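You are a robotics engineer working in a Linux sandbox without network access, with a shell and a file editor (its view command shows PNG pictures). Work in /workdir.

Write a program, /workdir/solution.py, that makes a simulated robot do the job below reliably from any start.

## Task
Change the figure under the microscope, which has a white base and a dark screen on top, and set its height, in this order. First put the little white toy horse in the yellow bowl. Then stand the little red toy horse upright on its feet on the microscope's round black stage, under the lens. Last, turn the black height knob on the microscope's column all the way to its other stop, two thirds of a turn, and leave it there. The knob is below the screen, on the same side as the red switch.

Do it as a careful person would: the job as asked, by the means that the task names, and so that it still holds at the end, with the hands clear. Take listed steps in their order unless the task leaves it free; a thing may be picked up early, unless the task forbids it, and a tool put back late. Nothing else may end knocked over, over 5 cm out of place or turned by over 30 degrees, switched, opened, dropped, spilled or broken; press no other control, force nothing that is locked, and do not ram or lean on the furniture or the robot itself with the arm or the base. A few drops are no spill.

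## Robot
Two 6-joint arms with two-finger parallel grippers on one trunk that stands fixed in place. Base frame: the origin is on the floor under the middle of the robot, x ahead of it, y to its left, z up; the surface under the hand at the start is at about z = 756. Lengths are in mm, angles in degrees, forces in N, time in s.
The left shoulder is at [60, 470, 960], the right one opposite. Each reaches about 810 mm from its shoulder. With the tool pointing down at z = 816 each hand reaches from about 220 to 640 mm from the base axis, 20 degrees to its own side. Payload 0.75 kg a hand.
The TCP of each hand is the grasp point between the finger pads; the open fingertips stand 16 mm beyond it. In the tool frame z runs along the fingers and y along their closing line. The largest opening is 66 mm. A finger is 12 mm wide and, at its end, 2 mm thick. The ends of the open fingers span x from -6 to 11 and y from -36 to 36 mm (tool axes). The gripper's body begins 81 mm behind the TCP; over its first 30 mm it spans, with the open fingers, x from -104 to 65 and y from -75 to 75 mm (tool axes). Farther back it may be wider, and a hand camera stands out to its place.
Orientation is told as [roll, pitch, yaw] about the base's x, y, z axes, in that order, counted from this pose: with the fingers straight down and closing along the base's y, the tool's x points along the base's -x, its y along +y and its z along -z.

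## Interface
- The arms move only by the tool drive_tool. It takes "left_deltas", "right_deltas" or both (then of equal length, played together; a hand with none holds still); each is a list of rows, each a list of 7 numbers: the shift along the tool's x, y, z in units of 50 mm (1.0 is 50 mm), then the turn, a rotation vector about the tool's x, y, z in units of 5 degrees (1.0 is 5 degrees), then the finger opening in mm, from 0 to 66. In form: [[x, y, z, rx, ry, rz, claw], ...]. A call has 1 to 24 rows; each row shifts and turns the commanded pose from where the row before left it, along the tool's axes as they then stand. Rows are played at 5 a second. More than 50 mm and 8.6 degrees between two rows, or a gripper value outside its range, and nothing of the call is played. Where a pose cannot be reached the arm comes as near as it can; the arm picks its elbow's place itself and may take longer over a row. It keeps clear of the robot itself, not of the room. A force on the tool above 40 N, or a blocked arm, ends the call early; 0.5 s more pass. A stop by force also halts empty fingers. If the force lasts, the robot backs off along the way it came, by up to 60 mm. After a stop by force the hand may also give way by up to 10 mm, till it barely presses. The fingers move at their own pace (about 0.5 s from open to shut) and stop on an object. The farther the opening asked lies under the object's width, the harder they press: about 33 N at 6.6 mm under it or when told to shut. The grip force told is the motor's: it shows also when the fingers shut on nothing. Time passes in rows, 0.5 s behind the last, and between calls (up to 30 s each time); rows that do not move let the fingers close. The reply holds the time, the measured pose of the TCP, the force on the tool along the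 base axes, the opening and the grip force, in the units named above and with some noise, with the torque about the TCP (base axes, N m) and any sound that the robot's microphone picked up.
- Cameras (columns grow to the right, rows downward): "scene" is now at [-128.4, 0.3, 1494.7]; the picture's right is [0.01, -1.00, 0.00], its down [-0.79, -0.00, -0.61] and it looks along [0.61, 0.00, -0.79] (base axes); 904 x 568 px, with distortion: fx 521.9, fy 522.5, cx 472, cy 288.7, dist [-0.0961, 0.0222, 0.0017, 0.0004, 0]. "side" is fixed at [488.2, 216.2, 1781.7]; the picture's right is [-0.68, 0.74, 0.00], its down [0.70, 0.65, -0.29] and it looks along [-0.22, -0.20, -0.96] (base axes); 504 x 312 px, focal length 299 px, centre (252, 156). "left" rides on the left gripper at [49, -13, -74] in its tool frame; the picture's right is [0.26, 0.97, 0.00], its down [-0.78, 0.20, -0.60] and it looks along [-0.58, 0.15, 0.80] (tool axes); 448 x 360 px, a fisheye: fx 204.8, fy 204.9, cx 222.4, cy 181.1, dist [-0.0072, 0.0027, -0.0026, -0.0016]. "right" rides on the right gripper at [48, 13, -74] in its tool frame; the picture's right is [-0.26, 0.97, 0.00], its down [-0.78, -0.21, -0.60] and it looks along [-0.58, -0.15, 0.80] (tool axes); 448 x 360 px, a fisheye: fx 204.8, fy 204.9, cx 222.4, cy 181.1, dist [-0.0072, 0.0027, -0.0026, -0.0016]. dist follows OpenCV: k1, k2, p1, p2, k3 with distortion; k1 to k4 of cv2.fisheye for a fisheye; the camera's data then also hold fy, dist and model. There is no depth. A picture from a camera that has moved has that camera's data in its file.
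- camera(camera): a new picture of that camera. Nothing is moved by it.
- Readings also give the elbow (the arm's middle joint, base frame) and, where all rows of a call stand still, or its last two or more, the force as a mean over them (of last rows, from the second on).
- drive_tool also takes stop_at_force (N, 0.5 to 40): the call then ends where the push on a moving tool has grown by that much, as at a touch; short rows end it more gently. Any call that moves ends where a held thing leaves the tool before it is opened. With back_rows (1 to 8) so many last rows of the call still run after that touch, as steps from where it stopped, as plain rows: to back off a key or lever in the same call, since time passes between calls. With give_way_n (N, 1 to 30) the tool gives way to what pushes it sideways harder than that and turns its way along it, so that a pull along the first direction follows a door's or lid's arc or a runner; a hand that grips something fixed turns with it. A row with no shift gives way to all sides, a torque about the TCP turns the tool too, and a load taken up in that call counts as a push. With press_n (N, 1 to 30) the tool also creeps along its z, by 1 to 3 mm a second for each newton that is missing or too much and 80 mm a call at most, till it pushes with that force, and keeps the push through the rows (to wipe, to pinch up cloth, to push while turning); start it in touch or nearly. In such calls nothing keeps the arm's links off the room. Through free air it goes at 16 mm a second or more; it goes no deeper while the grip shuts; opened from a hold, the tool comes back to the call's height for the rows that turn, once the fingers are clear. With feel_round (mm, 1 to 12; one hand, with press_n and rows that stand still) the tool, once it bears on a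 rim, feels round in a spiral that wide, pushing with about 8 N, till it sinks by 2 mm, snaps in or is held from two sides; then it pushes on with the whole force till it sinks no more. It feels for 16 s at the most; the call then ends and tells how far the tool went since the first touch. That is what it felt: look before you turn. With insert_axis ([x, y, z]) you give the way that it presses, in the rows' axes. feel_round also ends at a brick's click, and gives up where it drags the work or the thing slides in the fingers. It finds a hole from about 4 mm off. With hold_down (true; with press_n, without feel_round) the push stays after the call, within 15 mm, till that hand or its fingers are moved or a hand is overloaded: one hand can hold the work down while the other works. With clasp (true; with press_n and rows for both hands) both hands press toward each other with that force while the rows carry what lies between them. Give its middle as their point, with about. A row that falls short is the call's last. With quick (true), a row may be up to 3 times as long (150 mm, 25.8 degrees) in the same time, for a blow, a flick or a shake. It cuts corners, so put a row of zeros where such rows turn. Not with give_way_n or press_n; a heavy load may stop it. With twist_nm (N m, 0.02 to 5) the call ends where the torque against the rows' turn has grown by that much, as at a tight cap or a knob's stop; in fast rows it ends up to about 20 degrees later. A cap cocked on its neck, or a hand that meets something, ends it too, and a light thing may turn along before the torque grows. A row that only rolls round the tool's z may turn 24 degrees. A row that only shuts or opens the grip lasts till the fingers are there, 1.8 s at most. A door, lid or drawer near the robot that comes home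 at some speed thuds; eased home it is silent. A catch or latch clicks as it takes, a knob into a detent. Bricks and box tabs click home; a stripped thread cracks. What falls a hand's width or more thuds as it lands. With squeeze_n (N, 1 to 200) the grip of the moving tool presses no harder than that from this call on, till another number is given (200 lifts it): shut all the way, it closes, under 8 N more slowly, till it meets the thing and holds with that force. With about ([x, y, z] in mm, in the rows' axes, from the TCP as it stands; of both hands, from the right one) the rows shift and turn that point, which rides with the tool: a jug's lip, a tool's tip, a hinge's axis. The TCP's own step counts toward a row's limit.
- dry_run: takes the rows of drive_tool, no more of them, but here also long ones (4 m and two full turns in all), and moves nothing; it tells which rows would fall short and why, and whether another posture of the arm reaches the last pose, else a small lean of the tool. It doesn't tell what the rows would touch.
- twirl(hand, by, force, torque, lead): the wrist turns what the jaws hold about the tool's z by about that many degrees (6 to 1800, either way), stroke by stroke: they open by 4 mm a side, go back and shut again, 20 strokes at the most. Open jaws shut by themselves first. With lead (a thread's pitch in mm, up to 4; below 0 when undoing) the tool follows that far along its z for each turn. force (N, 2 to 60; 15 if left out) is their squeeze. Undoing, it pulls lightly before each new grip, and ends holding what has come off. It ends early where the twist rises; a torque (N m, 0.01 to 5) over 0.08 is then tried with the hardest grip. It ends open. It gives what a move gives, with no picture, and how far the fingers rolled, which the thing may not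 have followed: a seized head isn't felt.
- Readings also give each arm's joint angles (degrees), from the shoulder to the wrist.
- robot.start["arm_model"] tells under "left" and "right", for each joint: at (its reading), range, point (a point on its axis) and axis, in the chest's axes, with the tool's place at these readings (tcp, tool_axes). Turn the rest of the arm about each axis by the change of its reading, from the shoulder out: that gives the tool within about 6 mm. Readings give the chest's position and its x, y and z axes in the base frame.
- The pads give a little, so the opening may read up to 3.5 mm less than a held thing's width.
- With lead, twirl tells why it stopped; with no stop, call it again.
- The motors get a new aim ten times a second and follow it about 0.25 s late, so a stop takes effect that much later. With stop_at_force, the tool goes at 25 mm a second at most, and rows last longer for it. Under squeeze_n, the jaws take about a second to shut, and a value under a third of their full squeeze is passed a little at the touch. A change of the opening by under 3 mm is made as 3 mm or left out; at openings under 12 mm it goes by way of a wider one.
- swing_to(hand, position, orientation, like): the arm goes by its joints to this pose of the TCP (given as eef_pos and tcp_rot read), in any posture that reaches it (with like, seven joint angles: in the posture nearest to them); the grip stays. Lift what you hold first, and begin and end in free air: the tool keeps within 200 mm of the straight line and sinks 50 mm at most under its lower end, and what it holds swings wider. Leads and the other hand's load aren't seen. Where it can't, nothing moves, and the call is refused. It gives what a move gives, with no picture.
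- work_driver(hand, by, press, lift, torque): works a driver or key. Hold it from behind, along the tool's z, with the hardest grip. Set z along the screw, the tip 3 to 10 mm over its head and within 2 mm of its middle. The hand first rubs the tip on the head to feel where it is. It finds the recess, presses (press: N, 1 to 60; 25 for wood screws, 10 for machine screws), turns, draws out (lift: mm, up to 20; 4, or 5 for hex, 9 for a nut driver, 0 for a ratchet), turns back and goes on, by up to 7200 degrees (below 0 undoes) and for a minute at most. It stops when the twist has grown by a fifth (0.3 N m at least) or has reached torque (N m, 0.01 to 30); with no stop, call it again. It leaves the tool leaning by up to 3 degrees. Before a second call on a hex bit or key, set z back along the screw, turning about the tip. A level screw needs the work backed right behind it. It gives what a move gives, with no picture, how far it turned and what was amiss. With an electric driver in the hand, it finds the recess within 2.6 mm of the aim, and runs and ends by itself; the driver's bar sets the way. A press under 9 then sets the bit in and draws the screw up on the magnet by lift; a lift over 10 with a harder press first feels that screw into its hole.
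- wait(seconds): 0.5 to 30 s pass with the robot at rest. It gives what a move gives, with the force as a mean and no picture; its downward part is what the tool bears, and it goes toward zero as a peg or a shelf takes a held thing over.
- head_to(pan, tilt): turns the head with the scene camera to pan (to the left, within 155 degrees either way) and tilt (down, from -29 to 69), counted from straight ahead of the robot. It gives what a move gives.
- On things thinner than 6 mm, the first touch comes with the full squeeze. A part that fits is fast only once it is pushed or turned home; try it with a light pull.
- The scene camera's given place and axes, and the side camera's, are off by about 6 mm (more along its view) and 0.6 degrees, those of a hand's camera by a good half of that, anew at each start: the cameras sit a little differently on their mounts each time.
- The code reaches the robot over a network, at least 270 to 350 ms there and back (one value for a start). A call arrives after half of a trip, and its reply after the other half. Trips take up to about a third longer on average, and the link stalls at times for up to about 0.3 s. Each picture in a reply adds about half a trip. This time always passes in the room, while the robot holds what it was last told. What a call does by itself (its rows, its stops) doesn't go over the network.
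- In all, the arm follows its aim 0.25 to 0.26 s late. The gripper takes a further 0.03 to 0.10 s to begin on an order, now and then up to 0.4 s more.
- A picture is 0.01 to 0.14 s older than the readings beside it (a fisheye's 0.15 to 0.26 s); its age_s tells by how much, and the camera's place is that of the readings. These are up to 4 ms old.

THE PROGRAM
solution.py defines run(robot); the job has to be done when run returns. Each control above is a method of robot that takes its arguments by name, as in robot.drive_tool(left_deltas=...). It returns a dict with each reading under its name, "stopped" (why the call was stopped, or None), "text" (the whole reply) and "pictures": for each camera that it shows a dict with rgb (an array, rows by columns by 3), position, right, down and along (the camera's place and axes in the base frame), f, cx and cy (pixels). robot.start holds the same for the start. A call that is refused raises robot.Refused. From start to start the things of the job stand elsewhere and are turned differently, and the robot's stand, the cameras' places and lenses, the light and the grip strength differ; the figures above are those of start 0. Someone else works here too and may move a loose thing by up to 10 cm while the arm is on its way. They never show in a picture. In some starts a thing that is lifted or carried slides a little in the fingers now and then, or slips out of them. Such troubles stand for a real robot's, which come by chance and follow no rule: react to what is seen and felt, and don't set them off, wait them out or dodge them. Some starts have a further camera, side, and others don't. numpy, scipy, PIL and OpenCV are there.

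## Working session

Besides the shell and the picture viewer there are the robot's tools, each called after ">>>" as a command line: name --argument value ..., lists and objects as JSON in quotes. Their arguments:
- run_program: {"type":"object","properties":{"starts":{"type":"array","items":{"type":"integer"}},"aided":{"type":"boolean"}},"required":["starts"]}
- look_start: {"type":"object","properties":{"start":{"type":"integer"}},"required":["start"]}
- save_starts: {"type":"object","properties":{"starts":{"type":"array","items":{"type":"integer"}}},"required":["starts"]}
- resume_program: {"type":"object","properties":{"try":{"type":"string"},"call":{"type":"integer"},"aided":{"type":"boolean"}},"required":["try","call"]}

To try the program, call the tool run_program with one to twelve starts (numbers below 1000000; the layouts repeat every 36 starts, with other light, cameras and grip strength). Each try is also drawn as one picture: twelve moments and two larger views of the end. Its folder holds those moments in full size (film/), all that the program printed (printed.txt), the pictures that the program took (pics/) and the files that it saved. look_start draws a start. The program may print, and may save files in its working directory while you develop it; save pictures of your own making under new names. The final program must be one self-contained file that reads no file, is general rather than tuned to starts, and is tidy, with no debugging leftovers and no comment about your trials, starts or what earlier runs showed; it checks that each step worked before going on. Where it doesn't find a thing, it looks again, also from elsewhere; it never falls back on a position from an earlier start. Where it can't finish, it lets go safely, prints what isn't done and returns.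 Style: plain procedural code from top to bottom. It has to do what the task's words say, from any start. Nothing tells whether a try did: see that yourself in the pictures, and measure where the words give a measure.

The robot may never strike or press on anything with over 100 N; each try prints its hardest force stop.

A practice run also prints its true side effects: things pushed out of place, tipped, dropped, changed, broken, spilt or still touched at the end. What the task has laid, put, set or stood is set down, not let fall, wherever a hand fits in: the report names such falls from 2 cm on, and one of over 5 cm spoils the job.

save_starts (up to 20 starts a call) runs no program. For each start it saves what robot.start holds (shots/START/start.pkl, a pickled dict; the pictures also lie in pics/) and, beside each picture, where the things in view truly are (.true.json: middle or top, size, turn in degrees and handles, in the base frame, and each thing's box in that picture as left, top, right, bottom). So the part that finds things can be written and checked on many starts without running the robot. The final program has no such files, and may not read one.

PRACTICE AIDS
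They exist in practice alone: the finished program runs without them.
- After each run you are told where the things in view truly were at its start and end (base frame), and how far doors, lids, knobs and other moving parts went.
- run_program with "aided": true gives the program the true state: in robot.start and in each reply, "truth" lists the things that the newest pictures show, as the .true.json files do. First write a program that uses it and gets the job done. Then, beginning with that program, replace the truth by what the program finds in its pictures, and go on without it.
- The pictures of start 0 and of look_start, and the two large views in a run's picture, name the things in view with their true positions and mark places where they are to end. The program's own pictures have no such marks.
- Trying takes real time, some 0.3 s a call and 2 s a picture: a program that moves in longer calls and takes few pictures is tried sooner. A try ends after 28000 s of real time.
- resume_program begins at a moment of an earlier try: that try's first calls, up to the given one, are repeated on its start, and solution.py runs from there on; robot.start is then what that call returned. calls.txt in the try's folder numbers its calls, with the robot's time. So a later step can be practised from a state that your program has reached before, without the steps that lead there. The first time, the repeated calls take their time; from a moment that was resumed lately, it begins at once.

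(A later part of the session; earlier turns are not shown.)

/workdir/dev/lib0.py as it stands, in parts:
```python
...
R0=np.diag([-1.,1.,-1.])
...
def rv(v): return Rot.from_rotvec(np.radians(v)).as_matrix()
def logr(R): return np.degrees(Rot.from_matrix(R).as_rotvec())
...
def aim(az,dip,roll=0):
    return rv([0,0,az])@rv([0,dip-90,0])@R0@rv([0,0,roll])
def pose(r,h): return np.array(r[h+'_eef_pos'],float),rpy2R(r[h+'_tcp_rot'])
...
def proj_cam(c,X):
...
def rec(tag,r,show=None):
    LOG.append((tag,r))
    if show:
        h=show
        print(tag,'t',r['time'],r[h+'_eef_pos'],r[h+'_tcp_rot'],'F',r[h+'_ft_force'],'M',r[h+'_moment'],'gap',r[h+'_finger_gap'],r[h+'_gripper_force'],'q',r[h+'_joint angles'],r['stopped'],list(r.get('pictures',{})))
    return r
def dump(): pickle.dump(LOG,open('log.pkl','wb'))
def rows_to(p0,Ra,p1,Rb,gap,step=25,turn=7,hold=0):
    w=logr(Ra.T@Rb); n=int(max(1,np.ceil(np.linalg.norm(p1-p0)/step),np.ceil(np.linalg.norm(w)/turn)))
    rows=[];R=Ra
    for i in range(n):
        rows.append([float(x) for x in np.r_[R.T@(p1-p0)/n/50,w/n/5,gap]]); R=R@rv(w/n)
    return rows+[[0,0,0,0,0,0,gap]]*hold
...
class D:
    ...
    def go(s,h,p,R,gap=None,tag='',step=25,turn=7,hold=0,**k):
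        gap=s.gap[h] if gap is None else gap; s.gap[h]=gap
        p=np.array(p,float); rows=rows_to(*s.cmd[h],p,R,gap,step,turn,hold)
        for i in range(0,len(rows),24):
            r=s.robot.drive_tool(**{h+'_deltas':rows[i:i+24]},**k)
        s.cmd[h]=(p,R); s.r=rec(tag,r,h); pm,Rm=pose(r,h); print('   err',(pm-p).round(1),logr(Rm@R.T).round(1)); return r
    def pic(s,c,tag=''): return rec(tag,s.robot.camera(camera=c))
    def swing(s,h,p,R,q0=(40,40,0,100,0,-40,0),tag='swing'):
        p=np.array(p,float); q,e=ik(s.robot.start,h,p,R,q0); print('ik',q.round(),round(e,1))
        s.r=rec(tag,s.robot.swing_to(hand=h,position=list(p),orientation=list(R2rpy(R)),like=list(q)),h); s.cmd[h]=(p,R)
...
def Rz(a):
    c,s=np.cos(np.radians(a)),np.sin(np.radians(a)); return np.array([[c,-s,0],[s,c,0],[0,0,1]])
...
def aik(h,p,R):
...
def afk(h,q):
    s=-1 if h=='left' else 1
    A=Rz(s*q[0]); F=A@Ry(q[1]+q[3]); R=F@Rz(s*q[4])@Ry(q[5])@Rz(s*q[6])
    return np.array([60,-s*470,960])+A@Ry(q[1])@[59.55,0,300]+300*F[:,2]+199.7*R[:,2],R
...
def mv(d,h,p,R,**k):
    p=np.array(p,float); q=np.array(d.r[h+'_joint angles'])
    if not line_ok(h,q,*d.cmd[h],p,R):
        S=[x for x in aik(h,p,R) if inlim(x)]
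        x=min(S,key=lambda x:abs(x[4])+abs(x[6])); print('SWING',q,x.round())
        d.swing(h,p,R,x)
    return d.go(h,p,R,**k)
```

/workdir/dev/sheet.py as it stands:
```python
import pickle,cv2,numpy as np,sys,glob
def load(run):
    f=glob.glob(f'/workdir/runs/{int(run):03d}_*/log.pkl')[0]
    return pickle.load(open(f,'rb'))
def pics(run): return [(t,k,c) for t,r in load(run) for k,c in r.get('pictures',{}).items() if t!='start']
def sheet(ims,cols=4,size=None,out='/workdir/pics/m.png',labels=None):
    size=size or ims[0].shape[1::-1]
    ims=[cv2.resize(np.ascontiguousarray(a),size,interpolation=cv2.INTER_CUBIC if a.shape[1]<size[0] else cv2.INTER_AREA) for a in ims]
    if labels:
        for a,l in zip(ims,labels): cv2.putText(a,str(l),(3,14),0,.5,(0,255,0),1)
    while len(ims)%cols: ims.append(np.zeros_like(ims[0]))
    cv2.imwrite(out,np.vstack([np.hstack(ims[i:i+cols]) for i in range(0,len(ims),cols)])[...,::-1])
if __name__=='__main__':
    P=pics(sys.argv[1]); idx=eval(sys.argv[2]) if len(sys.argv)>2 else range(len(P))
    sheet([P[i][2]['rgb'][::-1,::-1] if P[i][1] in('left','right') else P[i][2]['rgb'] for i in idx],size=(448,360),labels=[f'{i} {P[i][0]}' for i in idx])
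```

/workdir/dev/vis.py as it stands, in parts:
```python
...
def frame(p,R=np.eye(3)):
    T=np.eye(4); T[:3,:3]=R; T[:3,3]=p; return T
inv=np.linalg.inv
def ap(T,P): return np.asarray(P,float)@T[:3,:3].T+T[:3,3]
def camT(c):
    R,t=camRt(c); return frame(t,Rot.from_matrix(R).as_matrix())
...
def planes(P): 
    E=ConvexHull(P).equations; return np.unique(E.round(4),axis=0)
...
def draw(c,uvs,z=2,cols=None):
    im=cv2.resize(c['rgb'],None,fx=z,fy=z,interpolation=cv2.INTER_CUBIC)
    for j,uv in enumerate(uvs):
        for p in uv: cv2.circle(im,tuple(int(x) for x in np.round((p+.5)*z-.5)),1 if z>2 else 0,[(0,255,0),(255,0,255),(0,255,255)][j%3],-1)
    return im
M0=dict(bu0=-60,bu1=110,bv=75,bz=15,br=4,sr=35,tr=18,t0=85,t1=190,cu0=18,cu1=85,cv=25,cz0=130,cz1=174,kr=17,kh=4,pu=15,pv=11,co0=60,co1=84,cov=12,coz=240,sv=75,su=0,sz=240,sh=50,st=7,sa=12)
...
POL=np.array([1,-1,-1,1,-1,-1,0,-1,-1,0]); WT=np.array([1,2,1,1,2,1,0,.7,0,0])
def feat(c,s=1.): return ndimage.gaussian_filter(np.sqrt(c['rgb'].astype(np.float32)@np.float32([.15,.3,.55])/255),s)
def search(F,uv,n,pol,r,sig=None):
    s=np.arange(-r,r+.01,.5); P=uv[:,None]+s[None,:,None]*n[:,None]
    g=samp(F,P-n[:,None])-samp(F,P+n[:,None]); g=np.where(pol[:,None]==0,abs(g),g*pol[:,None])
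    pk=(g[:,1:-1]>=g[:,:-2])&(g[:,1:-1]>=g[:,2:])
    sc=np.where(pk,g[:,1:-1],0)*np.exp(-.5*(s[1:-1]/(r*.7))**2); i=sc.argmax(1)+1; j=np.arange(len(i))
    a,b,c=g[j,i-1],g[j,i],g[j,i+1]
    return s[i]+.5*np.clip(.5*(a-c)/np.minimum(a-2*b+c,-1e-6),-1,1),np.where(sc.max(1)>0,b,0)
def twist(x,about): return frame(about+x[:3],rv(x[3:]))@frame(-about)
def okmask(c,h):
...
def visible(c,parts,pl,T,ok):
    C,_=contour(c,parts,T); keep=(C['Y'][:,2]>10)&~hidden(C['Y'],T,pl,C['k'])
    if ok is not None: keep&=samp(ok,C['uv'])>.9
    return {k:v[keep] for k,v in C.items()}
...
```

View /workdir/pics/m.png

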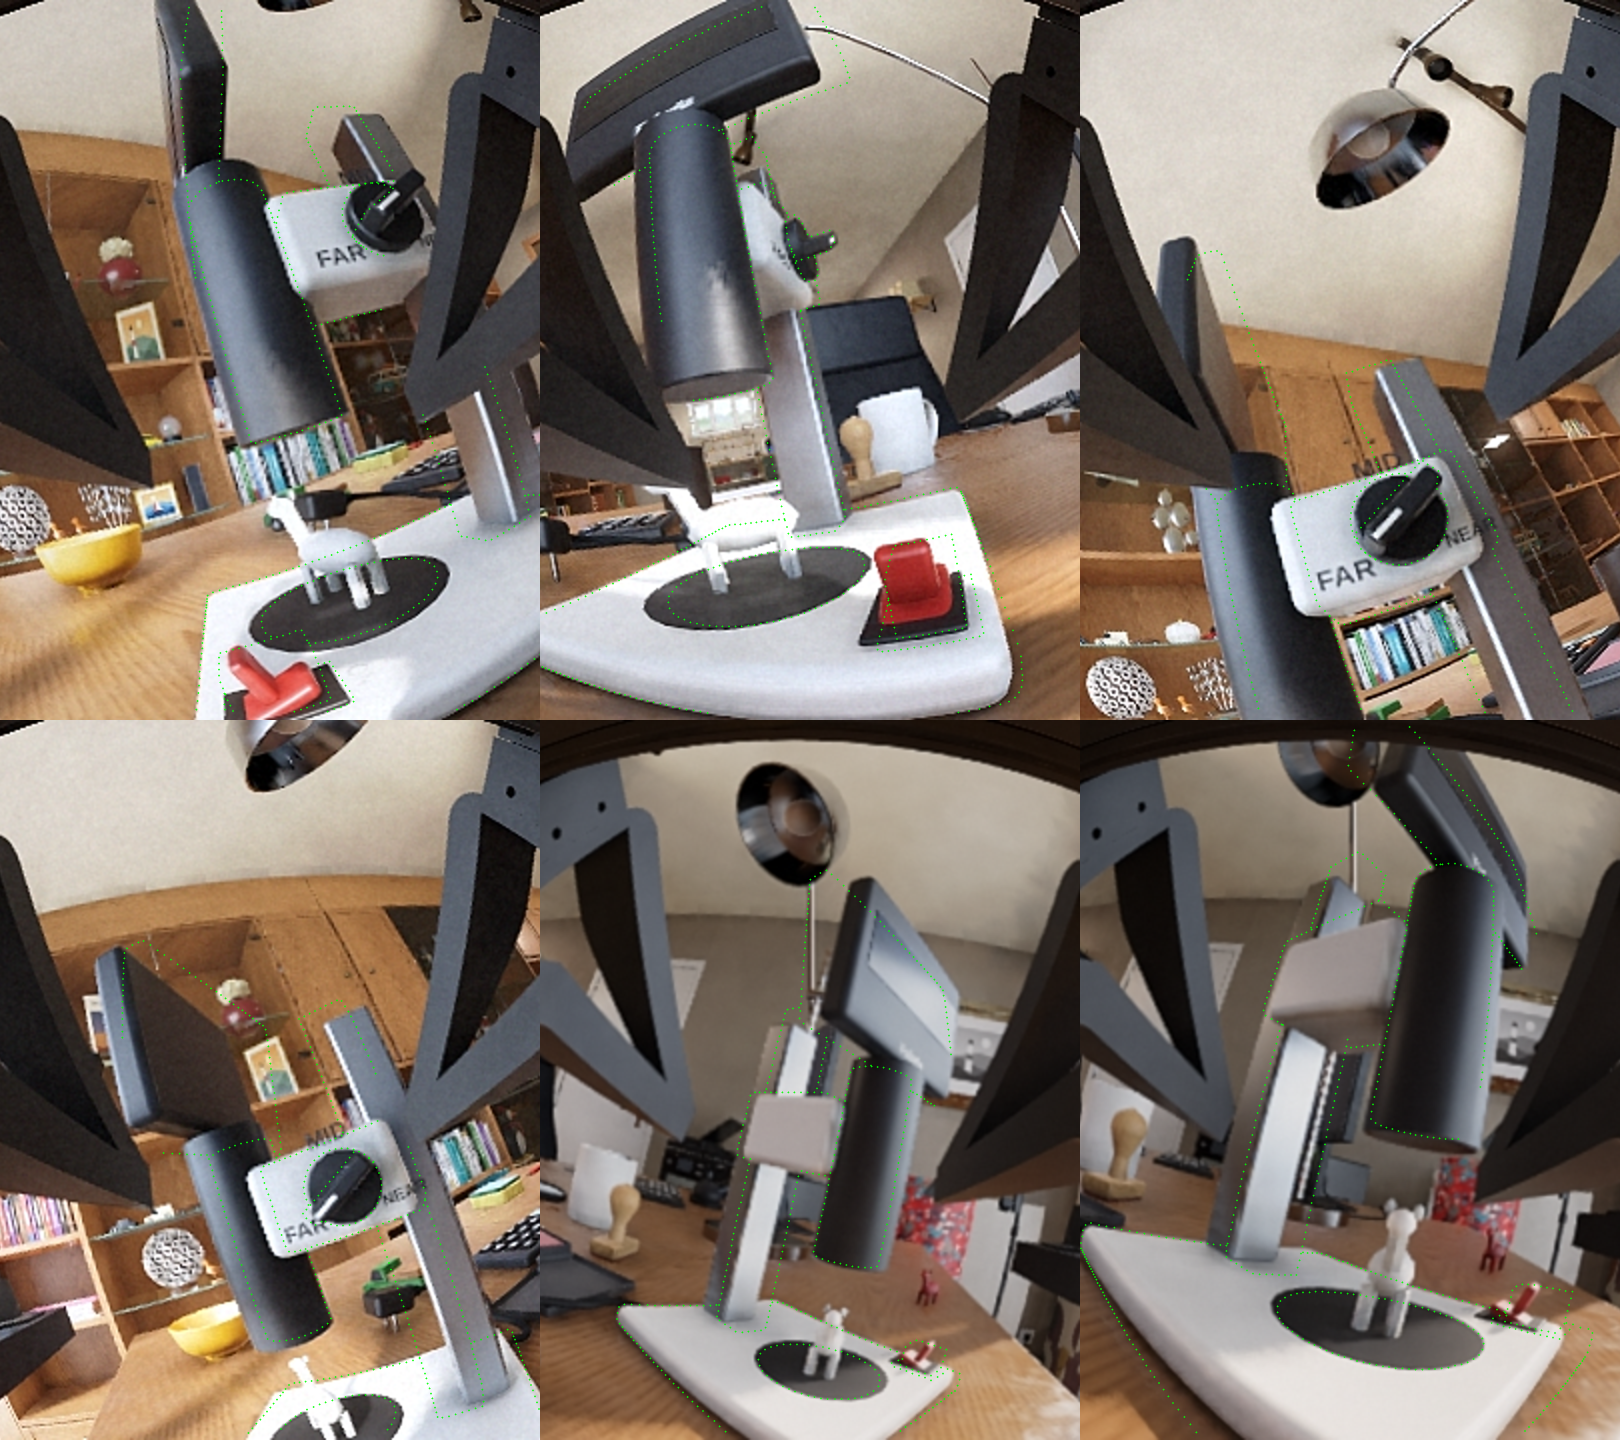

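```bash
cd /workdir/dev; cat >> vis.py <<'E'
def joint(build,m,free,views,POL,WT,radii,sigm=5,sigp=None):
    # views: dict(c,F,ok,T,about)
    m=dict(m); n=len(free)
    for r in radii:
        parts=build(m); pl=[planes(p) for p in parts]; dP=[[ (a-b)/.01 for a,b in zip(build({**m,k:m[k]+.01}),parts)] for k in free]
        off=np.r_[0,np.cumsum([len(p) for p in parts])]; dP=[np.vstack(x) for x in dP]
        Js=[];ds=[];ws=[]
        for j,v in enumerate(views):
            c=v['c']; C=visible(c,parts,pl,v['T'],v['ok']); d,g=search(v['F'],C['uv'],C['n'],POL[C['k']],r); v['C']=C
            f=lambda Y:((proj_cam(c,Y)-C['uv'])*C['n']).sum(1)/.01
            J=np.zeros((len(d),n+6*len(views)))
            for i,D in enumerate(dP): J[:,i]=f(C['Y']+.01*(D[off[C['k']]+C['a']]*(1-C['w'])+D[off[C['k']]+C['b']]*C['w'])@v['T'][:3,:3].T)
            for i,e in enumerate(np.eye(6)): J[:,n+6*j+i]=f(ap(twist(e*.01,v['about']),C['Y']))
            Js.append(J);ds.append(d);ws.append(np.clip(g/.12,0,1)**2*WT[C['k']])
        J=np.vstack(Js);d=np.concatenate(ds);w0=np.concatenate(ws); x=np.zeros(J.shape[1])
        for _ in range(6):
            w=w0/(1+((d-J@x)/(r/3))**2)**2; x=np.linalg.solve(J.T@(J*w[:,None])+np.eye(len(x))*.5,J.T@(w*d))
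        for i,k in enumerate(free): m[k]+=x[i]
        for j,v in enumerate(views): v['T']=twist(x[n+6*j:n+6*j+6],v['about'])@v['T']
    print('w',w.mean(),'rms',np.sqrt((w*(d-J@x)**2).sum()/w.sum()))
    return m
E
cat > t3.py <<'E'
from vis import *
P=pics(5); W=frame([491.2,-27.4,756],Rz(-29.6)); S=pickle.load(open('S.pkl','rb'))
m=dict(M0,sr=38,tr=20,t1=195,co0=77,co1=101,cov=15,su=-8,sa=10,sv=70,cv=24)
V=[dict(c=P[i][2],F=feat(P[i][2]),ok=okmask(P[i][2],P[i][1]),T=T,about=np.array([0,0,90.]),i=i) for i,T in S]
WT2=np.array([1,2,1,1,2,1,.5,.7,0,0])
free=[k for k in m if k not in('bv',)]
m=joint(scope,m,free,V,POL,WT2,[12]*4+[8]*4+[5]*4+[3]*4)
print({k:round(float(v),1) for k,v in m.items()}); pickle.dump(m,open('m.pkl','wb'))
ims=[]
for v in V:
    t,h,c=P[v['i']]; T0=inv(camT(c))@W; E=frame([0,0,-90])@v['T']@inv(T0)@frame([0,0,90]); print(v['i'],t,E[:3,3],logr(E[:3,:3]))
    if v['i'] in(2,5,9,11,18,20): ims.append(draw(c,[v['C']['uv']],3)[::-1,::-1][:,270:1080])
sheet(ims,cols=3,size=(480,640))
E
time python t3.py
```

```text
w 0.5844159551972574 rms 0.2790489721584428
{'bu0': -60.0, 'bu1': 109.8, 'bv': 75.0, 'bz': 16.4, 'br': 6.4, 'sr': 39.3, 'tr': 21.3, 't0': 85.1, 't1': 199.0, 'cu0': 11.8, 'cu1': 81.2, 'cv': 24.1, 'cz0': 130.1, 'cz1': 174.3, 'kr': 15.3, 'kh': 7.0, 'pu': 14.3, 'pv': 10.4, 'co0': 72.4, 'co1': 96.7, 'cov': 13.6, 'coz': 228.0, 'sv': 69.3, 'su': -5.7, 'sz': 244.5, 'sh': 44.2, 'st': 8.2, 'sa': -0.1}
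0 sc [ 8.74  2.92 -9.79] [ 0.22 -0.1   0.23]
1 m60_25_150 [-18.59 -14.08  -2.48] [ 4.38  0.78 -3.24]
2 m60_25_70 [-16.97 -14.62  -3.66] [ 4.52  1.12 -3.13]
3 m30_25_120 [  3.94 -18.3   -3.23] [ 4.51  3.64 -0.72]
4 m0_25_120 [ 17.08 -14.98  -3.76] [3.19 4.78 0.83]
5 m0_25_50 [ 17.17 -15.38  -3.87] [3.14 4.9  0.7 ]
6 m-20_25_100 [ 21.78 -11.61  -4.41] [2.28 5.18 1.55]
7 k60_10_130 [-17.74 -18.59  -8.27] [ 3.39 -0.25 -2.7 ]
8 k60_0_80 [-16.75 -18.01  -4.69] [ 6.26  0.5  -1.9 ]
9 k60_0_40 [-17.   -20.33  -6.19] [ 4.56  0.78 -2.18]
10 k85_0_60 [-26.28 -13.17  -8.07] [ 4.01 -0.54 -2.95]
11 k80_20_80 [-28.97  -8.62  -4.57] [ 2.54 -0.68 -4.16]
12 k40_0_80 [ -8.41 -23.26  -5.09] [ 5.23  2.21 -1.16]
17 l-80_45_200 [ -7.63 -13.99   5.27] [ 3.55 -0.42  0.81]
18 l-90_25_150 [-14.43 -19.22   6.  ] [ 4.09 -1.96 -1.43]
19 l-90_25_80 [-15.51 -19.2    6.35] [ 3.77 -1.99 -1.22]
20 l-90_25_55 [-15.62 -19.29   6.42] [ 3.7  -2.05 -1.15]
21 l-75_25_70 [-19.07 -16.16   4.34] [ 2.8  -2.82 -0.79]
real	0m4.031s
user	0m6.328s
sys	0m0.100s
```

View /workdir/pics/m.png

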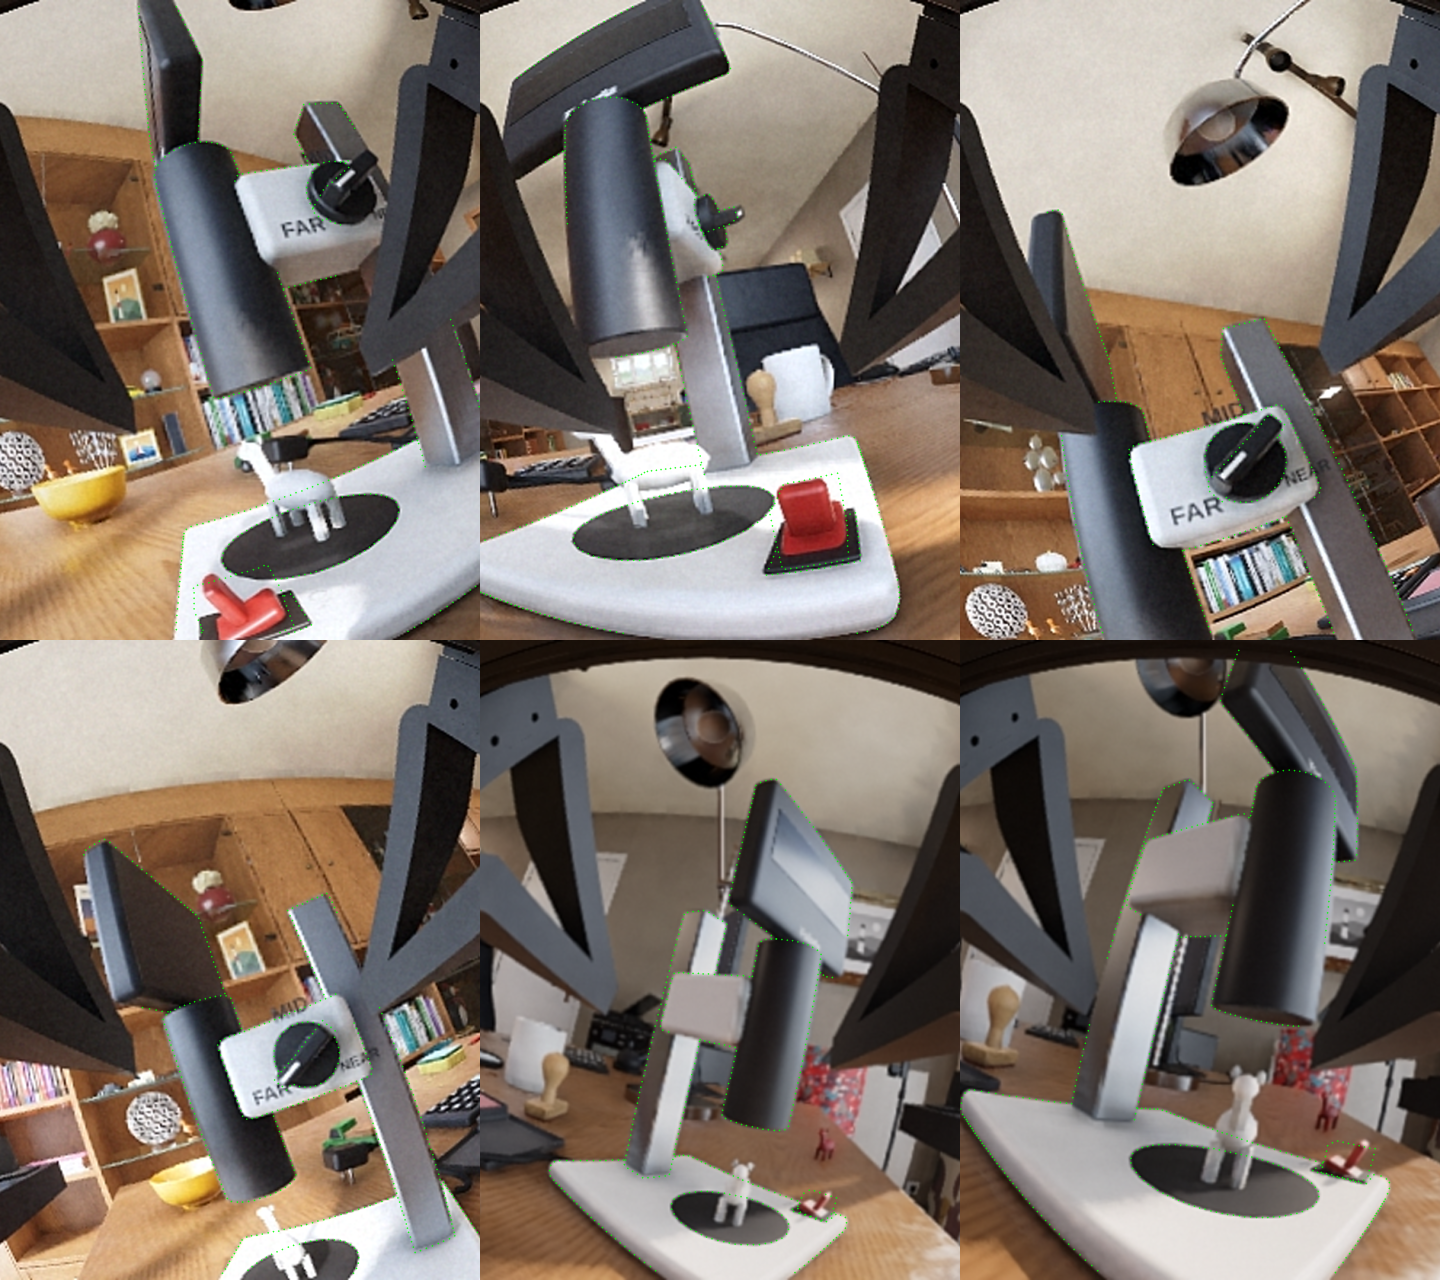

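```bash
cd /workdir/dev; cat > e3.py <<'E'
def run(robot):
    d=D(robot); rng=np.random.default_rng(0); data=[]
    import builtins; pr=builtins.print; builtins.print=lambda *a,**k:None
    try:
        d.go('right',[300,-300,1020],R0); d.go('left',[300,300,1020],R0)
        for h,s in (('right',1),('left',-1)):
            d.swing(h,[430,-300*s,1000],aim(25*s,-25),[25,0,0,130,0,-80,0])
            for g in (66,50,34,18,0,66):
                d.go(h,*d.cmd[h],gap=g,hold=3); d.pic(h,f'gap{g}')
            for p,R in (([430,-280*s,900],aim(60*s,25)),([330,-200*s,900],aim(90*s,25)),([520,-280*s,900],aim(20*s,15))):
                p=np.array(p,float); mv(d,h,p,R)
                for i in range(22):
                    sc=[20,8,4][i%3]
                    p2=p+np.clip(d.cmd[h][0]-p+rng.normal(0,sc,3),-35,35); R2=rv(rng.normal(0,1.5,3))@R
                    r=d.go(h,p2,R2,hold=0); data.append((h,p2,R2,r,0))
                    if i%3==0: r=d.go(h,p2,R2,hold=0); data.append((h,p2,R2,r,1))
            mv(d,h,[400,-330*s,950],aim(20*s,15))
    finally:
        builtins.print=pr; dump(); pickle.dump(data,open('fr.pkl','wb'))
E
cat lib0.py e3.py > ../solution.py
```

```text
(no output)
```

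>>> run_program --starts '[2]'

```text
start 2: the program crashed; ended at 5 s after 3 calls; force stops 0; side effects: none; picture: runs/006_start2/film.png
truly, at the start (base frame, mm): toy horse middle [491.0, -22.0, 795.0], turned 90.0 degrees; trinket bowl middle [455.0, 268.0, 782.0], turned -34.0 degrees; toy horse middle [393.0, -300.0, 779.0], turned 56.0 degrees; coin microscope stage top [491.0, -27.0, 772.0], turned -120.0 degrees; coin microscope focus dial middle [522.0, -83.0, 908.0], turned to 0.0 degrees (shut 0.0, open 240.0); coin microscope middle [512.0, -40.0, 901.0], turned -120.0 degrees; coin microscope lamp switch middle [430.0, -59.0, 777.0], turned to -0.0 degrees (shut 0.0, open 40.0); coin microscope plug middle [605.0, 110.0, 777.0], turned 89.0 degrees; desk lamp arm middle [646.0, -134.0, 1292.0], turned to 0.1 degrees (shut -15.0, open 35.0); coin microscope cord middle [648.0, 35.0, 770.0]; model lorry middle [670.0, 200.0, 776.0], turned 110.0 degrees
truly, at the end (base frame, mm): toy horse middle [491.0, -22.0, 795.0], turned 90.0 degrees; trinket bowl middle [455.0, 268.0, 782.0], turned -34.0 degrees; toy horse middle [393.0, -300.0, 779.0], turned 56.0 degrees; coin microscope stage top [491.0, -27.0, 772.0], turned -120.0 degrees; coin microscope focus dial middle [522.0, -83.0, 908.0], turned to 0.0 degrees (shut 0.0, open 240.0); coin microscope lamp switch middle [430.0, -59.0, 777.0], turned to -0.0 degrees (shut 0.0, open 40.0); coin microscope middle [512.0, -40.0, 901.0], turned -120.0 degrees; coin microscope plug middle [605.0, 110.0, 777.0], turned 89.0 degrees
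truly, parts that move: coin microscope focus dial turns from 0 (shut) to 240 (open) degrees: 0 at the start, 0 to 0 on the way, 0 at the end; coin microscope lamp switch turns from 0 (shut) to 40 (open) degrees: -0 at the start, -0 to -0 on the way, -0 at the end; desk lamp arm turns from -15 (shut) to 35 (open) degrees: 0.1 at the start, 0.1 to 0.1 on the way, 0.1 at the end
Traceback (most recent call last):
  File "solution.py", line 130, in run
    d.swing(h,[430,-300*s,1000],aim(25*s,-25),[25,0,0,130,0,-80,0])
    ~~~~~~~^^^^^^^^^^^^^^^^^^^^^^^^^^^^^^^^^^^^^^^^^^^^^^^^^^^^^^^^
  File "solution.py", line 85, in swing
    s.r=rec(tag,s.robot.swing_to(hand=h,position=list(p),orientation=list(R2rpy(R)),like=list(q)),h); s.cmd[h]=(p,R)
                ~~~~~~~~~~~~~~~~^^^^^^^^^^^^^^^^^^^^^^^^^^^^^^^^^^^^^^^^^^^^^^^^^^^^^^^^^^^^^^^^^
Refused: it found no way there; nothing moved
```

```bash
cd /workdir/dev; python -c "
from lib0 import *
print(aik('right',[430,-300,1000],aim(25,-25)),aik('right',[480,-300,1080],aim(25,-20)))"
sed -i 's/\[430,-300\*s,1000\],aim(25\*s,-25)/[480,-300*s,1080],aim(25*s,-20)/' e3.py; cat lib0.py e3.py > ../solution.py
```

```text
[array([  24.41831294,   23.57981865,    0.        ,  146.51308898,
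        179.45397726,  105.0933845 , -179.89634602]), array([ 2.44183129e+01,  2.35798187e+01,  0.00000000e+00,  1.46513089e+02,
       -5.46022745e-01, -1.05093385e+02,  1.03653982e-01])] [array([  19.94481731,    5.42636107,    0.        ,  138.12777771,
        175.05060539,   73.68381329, -176.8733876 ]), array([ 19.94481731,   5.42636107,   0.        , 138.12777771,
        -4.94939461, -73.68381329,   3.1266124 ])]
```

>>> run_program --starts '[2]' --aided true

```text
start 2: the program crashed; ended at 5 s after 3 calls; force stops 0; side effects: none; picture: runs/007_start2/film.png
truly, at the start (base frame, mm): toy horse middle [491.0, -22.0, 795.0], turned 90.0 degrees; trinket bowl middle [455.0, 268.0, 782.0], turned -34.0 degrees; toy horse middle [393.0, -300.0, 779.0], turned 56.0 degrees; coin microscope stage top [491.0, -27.0, 772.0], turned -120.0 degrees; coin microscope focus dial middle [522.0, -83.0, 908.0], turned to 0.0 degrees (shut 0.0, open 240.0); coin microscope middle [512.0, -40.0, 901.0], turned -120.0 degrees; coin microscope lamp switch middle [430.0, -59.0, 777.0], turned to -0.0 degrees (shut 0.0, open 40.0); coin microscope plug middle [605.0, 110.0, 777.0], turned 89.0 degrees; desk lamp arm middle [646.0, -134.0, 1292.0], turned to 0.1 degrees (shut -15.0, open 35.0); coin microscope cord middle [648.0, 35.0, 770.0]; model lorry middle [670.0, 200.0, 776.0], turned 110.0 degrees
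truly, at the end (base frame, mm): toy horse middle [491.0, -22.0, 795.0], turned 90.0 degrees; trinket bowl middle [455.0, 268.0, 782.0], turned -34.0 degrees; toy horse middle [393.0, -300.0, 779.0], turned 56.0 degrees; coin microscope stage top [491.0, -27.0, 772.0], turned -120.0 degrees; coin microscope focus dial middle [522.0, -83.0, 908.0], turned to 0.0 degrees (shut 0.0, open 240.0); coin microscope lamp switch middle [430.0, -59.0, 777.0], turned to -0.0 degrees (shut 0.0, open 40.0); coin microscope middle [512.0, -40.0, 901.0], turned -120.0 degrees; coin microscope plug middle [605.0, 110.0, 777.0], turned 89.0 degrees
truly, parts that move: coin microscope focus dial turns from 0 (shut) to 240 (open) degrees: 0 at the start, 0 to 0 on the way, 0 at the end; coin microscope lamp switch turns from 0 (shut) to 40 (open) degrees: -0 at the start, -0 to -0 on the way, -0 at the end; desk lamp arm turns from -15 (shut) to 35 (open) degrees: 0.1 at the start, 0.1 to 0.1 on the way, 0.1 at the end
Traceback (most recent call last):
  File "solution.py", line 130, in run
    d.swing(h,[480,-300*s,1080],aim(25*s,-20),[25,0,0,130,0,-80,0])
    ~~~~~~~^^^^^^^^^^^^^^^^^^^^^^^^^^^^^^^^^^^^^^^^^^^^^^^^^^^^^^^^
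  File "solution.py", line 85, in swing
    s.r=rec(tag,s.robot.swing_to(hand=h,position=list(p),orientation=list(R2rpy(R)),like=list(q)),h); s.cmd[h]=(p,R)
                ~~~~~~~~~~~~~~~~^^^^^^^^^^^^^^^^^^^^^^^^^^^^^^^^^^^^^^^^^^^^^^^^^^^^^^^^^^^^^^^^^
Refused: it found no way there; nothing moved
```

```bash
cd /workdir/dev; python -c "
from lib0 import *
a=aik('right',[300,-300,1020],R0)[0]; b=aik('right',[480,-300,1080],aim(25,-20))[1]
for t in np.linspace(0,1,6): print(afk('right',a+t*(b-a))[0].round())"
cat >> lib0.py <<'E'
def jmove(d,h,p,R,branch=1):
    p=np.array(p,float); a=min(aik(h,*d.cmd[h]),key=lambda x:abs(x-d.r[h+'_joint angles']).max()); b=aik(h,p,R)[branch]
    rows=[]; pa,Ra=d.cmd[h]; n=int(abs(b-a).max()/5)+1
    for t in np.linspace(0,1,n+1)[1:]:
        pb,Rb=afk(h,a+t*(b-a)); rows+=rows_to(pa,Ra,pb,Rb,d.gap[h],45,8.4); pa,Ra=pb,Rb
    for i in range(0,len(rows),24): r=d.robot.drive_tool(**{h+'_deltas':rows[i:i+24]})
    d.cmd[h]=(p,R); d.r=rec('jmove',r); import sys; sys.stdout.write(f'jmove {a.round()} {b.round()} {r[h+"_joint angles"]} {len(rows)} {r["time"]} {r["stopped"]}\n')
E
sed -i 's/d.swing(h,\[480,-300\*s,1080\],aim(25\*s,-20).*/jmove(d,h,[480,-300*s,1080],aim(25*s,-20))/' e3.py; cat lib0.py e3.py > ../solution.py
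```

```text
[ 300. -300. 1020.]
[ 380. -271.  989.]
[ 446. -257.  986.]
[ 489. -258. 1005.]
[ 501. -273. 1040.]
[ 480. -300. 1080.]
```

>>> run_program --starts '[2]' --aided true

```text
start 2: the program ran to its end; ended at 268 s after 218 calls; force stops 0; side effects: none; picture: runs/008_start2/film.png
truly, at the start (base frame, mm): toy horse middle [491.0, -22.0, 795.0], turned 90.0 degrees; trinket bowl middle [455.0, 268.0, 782.0], turned -34.0 degrees; toy horse middle [393.0, -300.0, 779.0], turned 56.0 degrees; coin microscope stage top [491.0, -27.0, 772.0], turned -120.0 degrees; coin microscope focus dial middle [522.0, -83.0, 908.0], turned to 0.0 degrees (shut 0.0, open 240.0); coin microscope middle [512.0, -40.0, 901.0], turned -120.0 degrees; coin microscope lamp switch middle [430.0, -59.0, 777.0], turned to -0.0 degrees (shut 0.0, open 40.0); coin microscope plug middle [605.0, 110.0, 777.0], turned 89.0 degrees; desk lamp arm middle [646.0, -134.0, 1292.0], turned to 0.1 degrees (shut -15.0, open 35.0); coin microscope cord middle [648.0, 35.0, 770.0]; model lorry middle [670.0, 200.0, 776.0], turned 110.0 degrees
truly, at the end (base frame, mm): toy horse middle [491.0, -22.0, 795.0], turned 90.0 degrees; trinket bowl middle [455.0, 268.0, 782.0], turned -34.0 degrees; toy horse middle [393.0, -300.0, 779.0], turned 56.0 degrees; coin microscope stage top [491.0, -27.0, 772.0], turned -120.0 degrees; coin microscope focus dial middle [522.0, -83.0, 908.0], turned to 0.0 degrees (shut 0.0, open 240.0); desk lamp middle [655.0, -450.0, 1041.0], turned 90.0 degrees; coin microscope middle [512.0, -40.0, 901.0], turned -120.0 degrees; coin microscope lamp switch middle [430.0, -59.0, 777.0], turned to -0.0 degrees (shut 0.0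, open 40.0); model lorry middle [670.0, 200.0, 776.0], turned 110.0 degrees; coin microscope plug middle [605.0, 110.0, 777.0], turned 89.0 degrees; desk lamp switch middle [692.0, -420.0, 783.0], turned to -0.0 degrees (shut 0.0, open 40.0); rubber stamp middle [720.0, -150.0, 795.0], turned 100.0 degrees; coin microscope cord middle [648.0, 35.0, 770.0]; calculator zero key middle [752.0, 128.0, 771.0], slid to -0.0 (shut 0.0, open 2.0)
truly, parts that move: coin microscope focus dial turns from 0 (shut) to 240 (open) degrees: 0 at the start, 0 to 0 on the way, 0 at the end; coin microscope lamp switch turns from 0 (shut) to 40 (open) degrees: -0 at the start, -0 to -0 on the way, -0 at the end; desk lamp arm turns from -15 (shut) to 35 (open) degrees: 0.1 at the start, 0.1 to 0.1 on the way, 0.1 at the end; calculator plus key slides from 0 (shut) to 2 (open) mm: -0 at the start, -0 to -0 on the way, -0 at the end; calculator minus key slides from 0 (shut) to 2 (open) mm: -0 at the start, -0 to -0 on the way, -0 at the end; calculator zero key slides from 0 (shut) to 2 (open) mm: -0 at the start, -0 to -0 on the way, -0 at the end; calculator point key slides from 0 (shut) to 2 (open) mm: -0 at the start, -0 to -0 on the way, -0 at the end; calculator one key slides from 0 (shut) to 2 (open) mm: -0 at the start, -0 to -0 on the way, -0 at the end
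jmove [ 35. -12.   0. 111.   0.  81.  35.] [ 20.   5.   0. 138.  -5. -74.   3.] [20.3, 4.9, 0.0, 137.6, -4.4, -73.2, 3.8] 31 12.4 None
jmove [ 35. -12.   0. 111.  -0.  81.  35.] [ 20.   5.   0. 138.  -5. -74.   3.] [20.1, 4.7, 0.0, 137.6, -4.8, -72.7, 3.9] 31 144.3 None
```

```bash
cd /workdir/dev; cat > t4.py <<'E'
from vis import *
Dt=pickle.load(open('../runs/008_start2/fr.pkl','rb'))
J=[0,1,3,4,5,6]; prev=None
img=np.full((600,1500,3),255,np.uint8)
for n,(h,p,R,r,k) in enumerate(Dt):
    near=lambda S:min(S,key=lambda x:abs(x-r[h+'_joint angles']).max())[J]
    qc=near(aik(h,p,R)); qm=near(aik(h,*pose(r,h)))
    if prev is not None:
        if n<20: print(k,(qc-prev),(qm-qc),pose(r,h)[0]-p)
        for j in range(6):
            x=(qc-pm)[j]; y=(qm-qc)[j]; o=np.array([250+500*(j%3),150+300*(j//3)])
            if abs(x)<6: cv2.circle(img,tuple(int(v) for v in o+[x*40,-y*70]),3,[(255,0,0),(0,160,0),(0,0,255),(255,0,255),(0,200,200),(0,0,0)][n//30],-1 if k==0 else 1)
    prev=qc; pm=qm
for j in range(6):
    o=np.array([250+500*(j%3),150+300*(j//3)])
    for y in (-1,0,1): cv2.line(img,tuple(int(v) for v in o+[-240,y*70]),tuple(int(v) for v in o+[240,y*70]),(190,190,190) if y else (0,0,0))
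    for x in range(-5,6): cv2.line(img,tuple(int(v) for v in o+[x*40,-140]),tuple(int(v) for v in o+[x*40,140]),(190,190,190) if x else (0,0,0))
cv2.imwrite('../pics/m2.png',img)
E
python t4.py; python - <<'E'
from vis import *
P=pics(8)
ims=[]
for i in (0,2):
    im=cv2.resize((255*(P[i][2]['rgb']/255.)**.6).astype(np.uint8),None,fx=3,fy=3,interpolation=cv2.INTER_CUBIC)[300:]
    ims.append(im)
sheet(ims,cols=1)
print([r['right_finger_gap'] for t,r in load(8)[:18] if 'right_finger_gap' in r], load(8)[5][1].keys())
E
```

```text
1 [0. 0. 0. 0. 0. 0.] [ 0.32  1.24  0.58  0.88 -0.55 -0.48] [-4.21  2.24 -8.51]
0 [ 2.03  1.34 -2.18  0.87  3.27  0.06] [ 0.01 -0.12  0.53  0.09 -0.63  0.31] [-3.55  0.97 -0.08]
0 [ 0.05 -0.03  2.44  2.95 -1.08 -2.98] [ 0.25 -0.14 -0.34  0.65 -0.12 -0.1 ] [2.55 1.84 3.81]
0 [ 2.53  3.71 -2.61  3.78 -2.33 -1.34] [ 0.69 -0.62  0.57  1.05  0.26 -0.07] [-2.58  2.89  2.38]
1 [0. 0. 0. 0. 0. 0.] [ 0.84 -0.55  0.48  1.17  0.33  0.04] [-2.38  3.79  2.28]
0 [ 0.87  0.21 -1.81 -1.82  4.1   1.45] [ 0.4  -0.34  0.49  1.51 -0.79 -0.62] [-1.61  3.04  4.12]
0 [-0.74  0.6   0.67  0.22 -2.57  0.36] [ 0.84 -0.37 -0.29  0.93 -0.07 -0.26] [0.83 5.67 5.46]
0 [-0.99 -2.98  2.56 -0.87 -2.88 -1.37] [ 0.59  1.54 -0.89  0.44 -0.07  0.67] [ 2.31  4.37 -5.92]
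1 [0. 0. 0. 0. 0. 0.] [ 0.46  1.42 -0.8   0.27 -0.24  0.63] [ 1.81  3.87 -5.22]
0 [ 1.11 -0.36 -4.67 -8.19  4.55 11.25] [-0.06  1.47  0.22  0.78 -0.72 -0.08] [-1.86  0.42 -8.93]
0 [ 1.89 -0.24 -0.17  4.33  3.21 -3.38] [-0.08  1.47  0.11  0.03 -0.81  0.38] [-2.67  0.76 -9.56]
0 [ 1.57 -3.87  7.09  9.57 -1.93 -7.49] [ 0.21  1.27 -0.88 -0.04  0.13  0.54] [ 3.2   2.1  -4.86]
1 [0. 0. 0. 0. 0. 0.] [ 0.15  1.13 -0.69  0.13  0.04  0.44] [ 2.7   1.6  -4.46]
0 [-1.63 -4.14 -0.78 -9.8   2.42 10.22] [ 0.33  0.91  0.13  0.44 -0.31  0.16] [-2.01  2.36 -5.68]
0 [ 0.96  0.48 -2.6  -4.04  2.19  2.71] [ 0.38  0.38  0.35  0.62 -0.02  0.41] [-2.44  1.88 -3.7 ]
0 [-3.64  3.14 -3.17 -1.72 -3.69 -0.79] [ 0.55 -0.85  0.38  0.1   0.12  0.88] [-3.32  3.14  4.  ]
1 [0. 0. 0. 0. 0. 0.] [ 0.48 -0.69  0.32  0.17 -0.07  0.66] [-3.02  3.14  3.7 ]
0 [ 3.86 -0.08  0.76  7.46  3.47 -2.1 ] [ 0.14 -0.65 -0.35  0.04 -0.44  0.49] [0.89 2.42 7.9 ]
0 [-2.14  1.89 -0.34 -2.3  -6.65 -1.15] [ 0.73 -0.87 -0.12  0.56  0.47  0.52] [-0.1  4.   6.8]
[65.9, 65.9, 65.9, 65.9, 65.9, 49.9, 33.9, 17.9, 0.0, 65.9, 65.9, 65.9] dict_keys(['stopped', 'text', 'taken', 'truth', 'pictures'])
```

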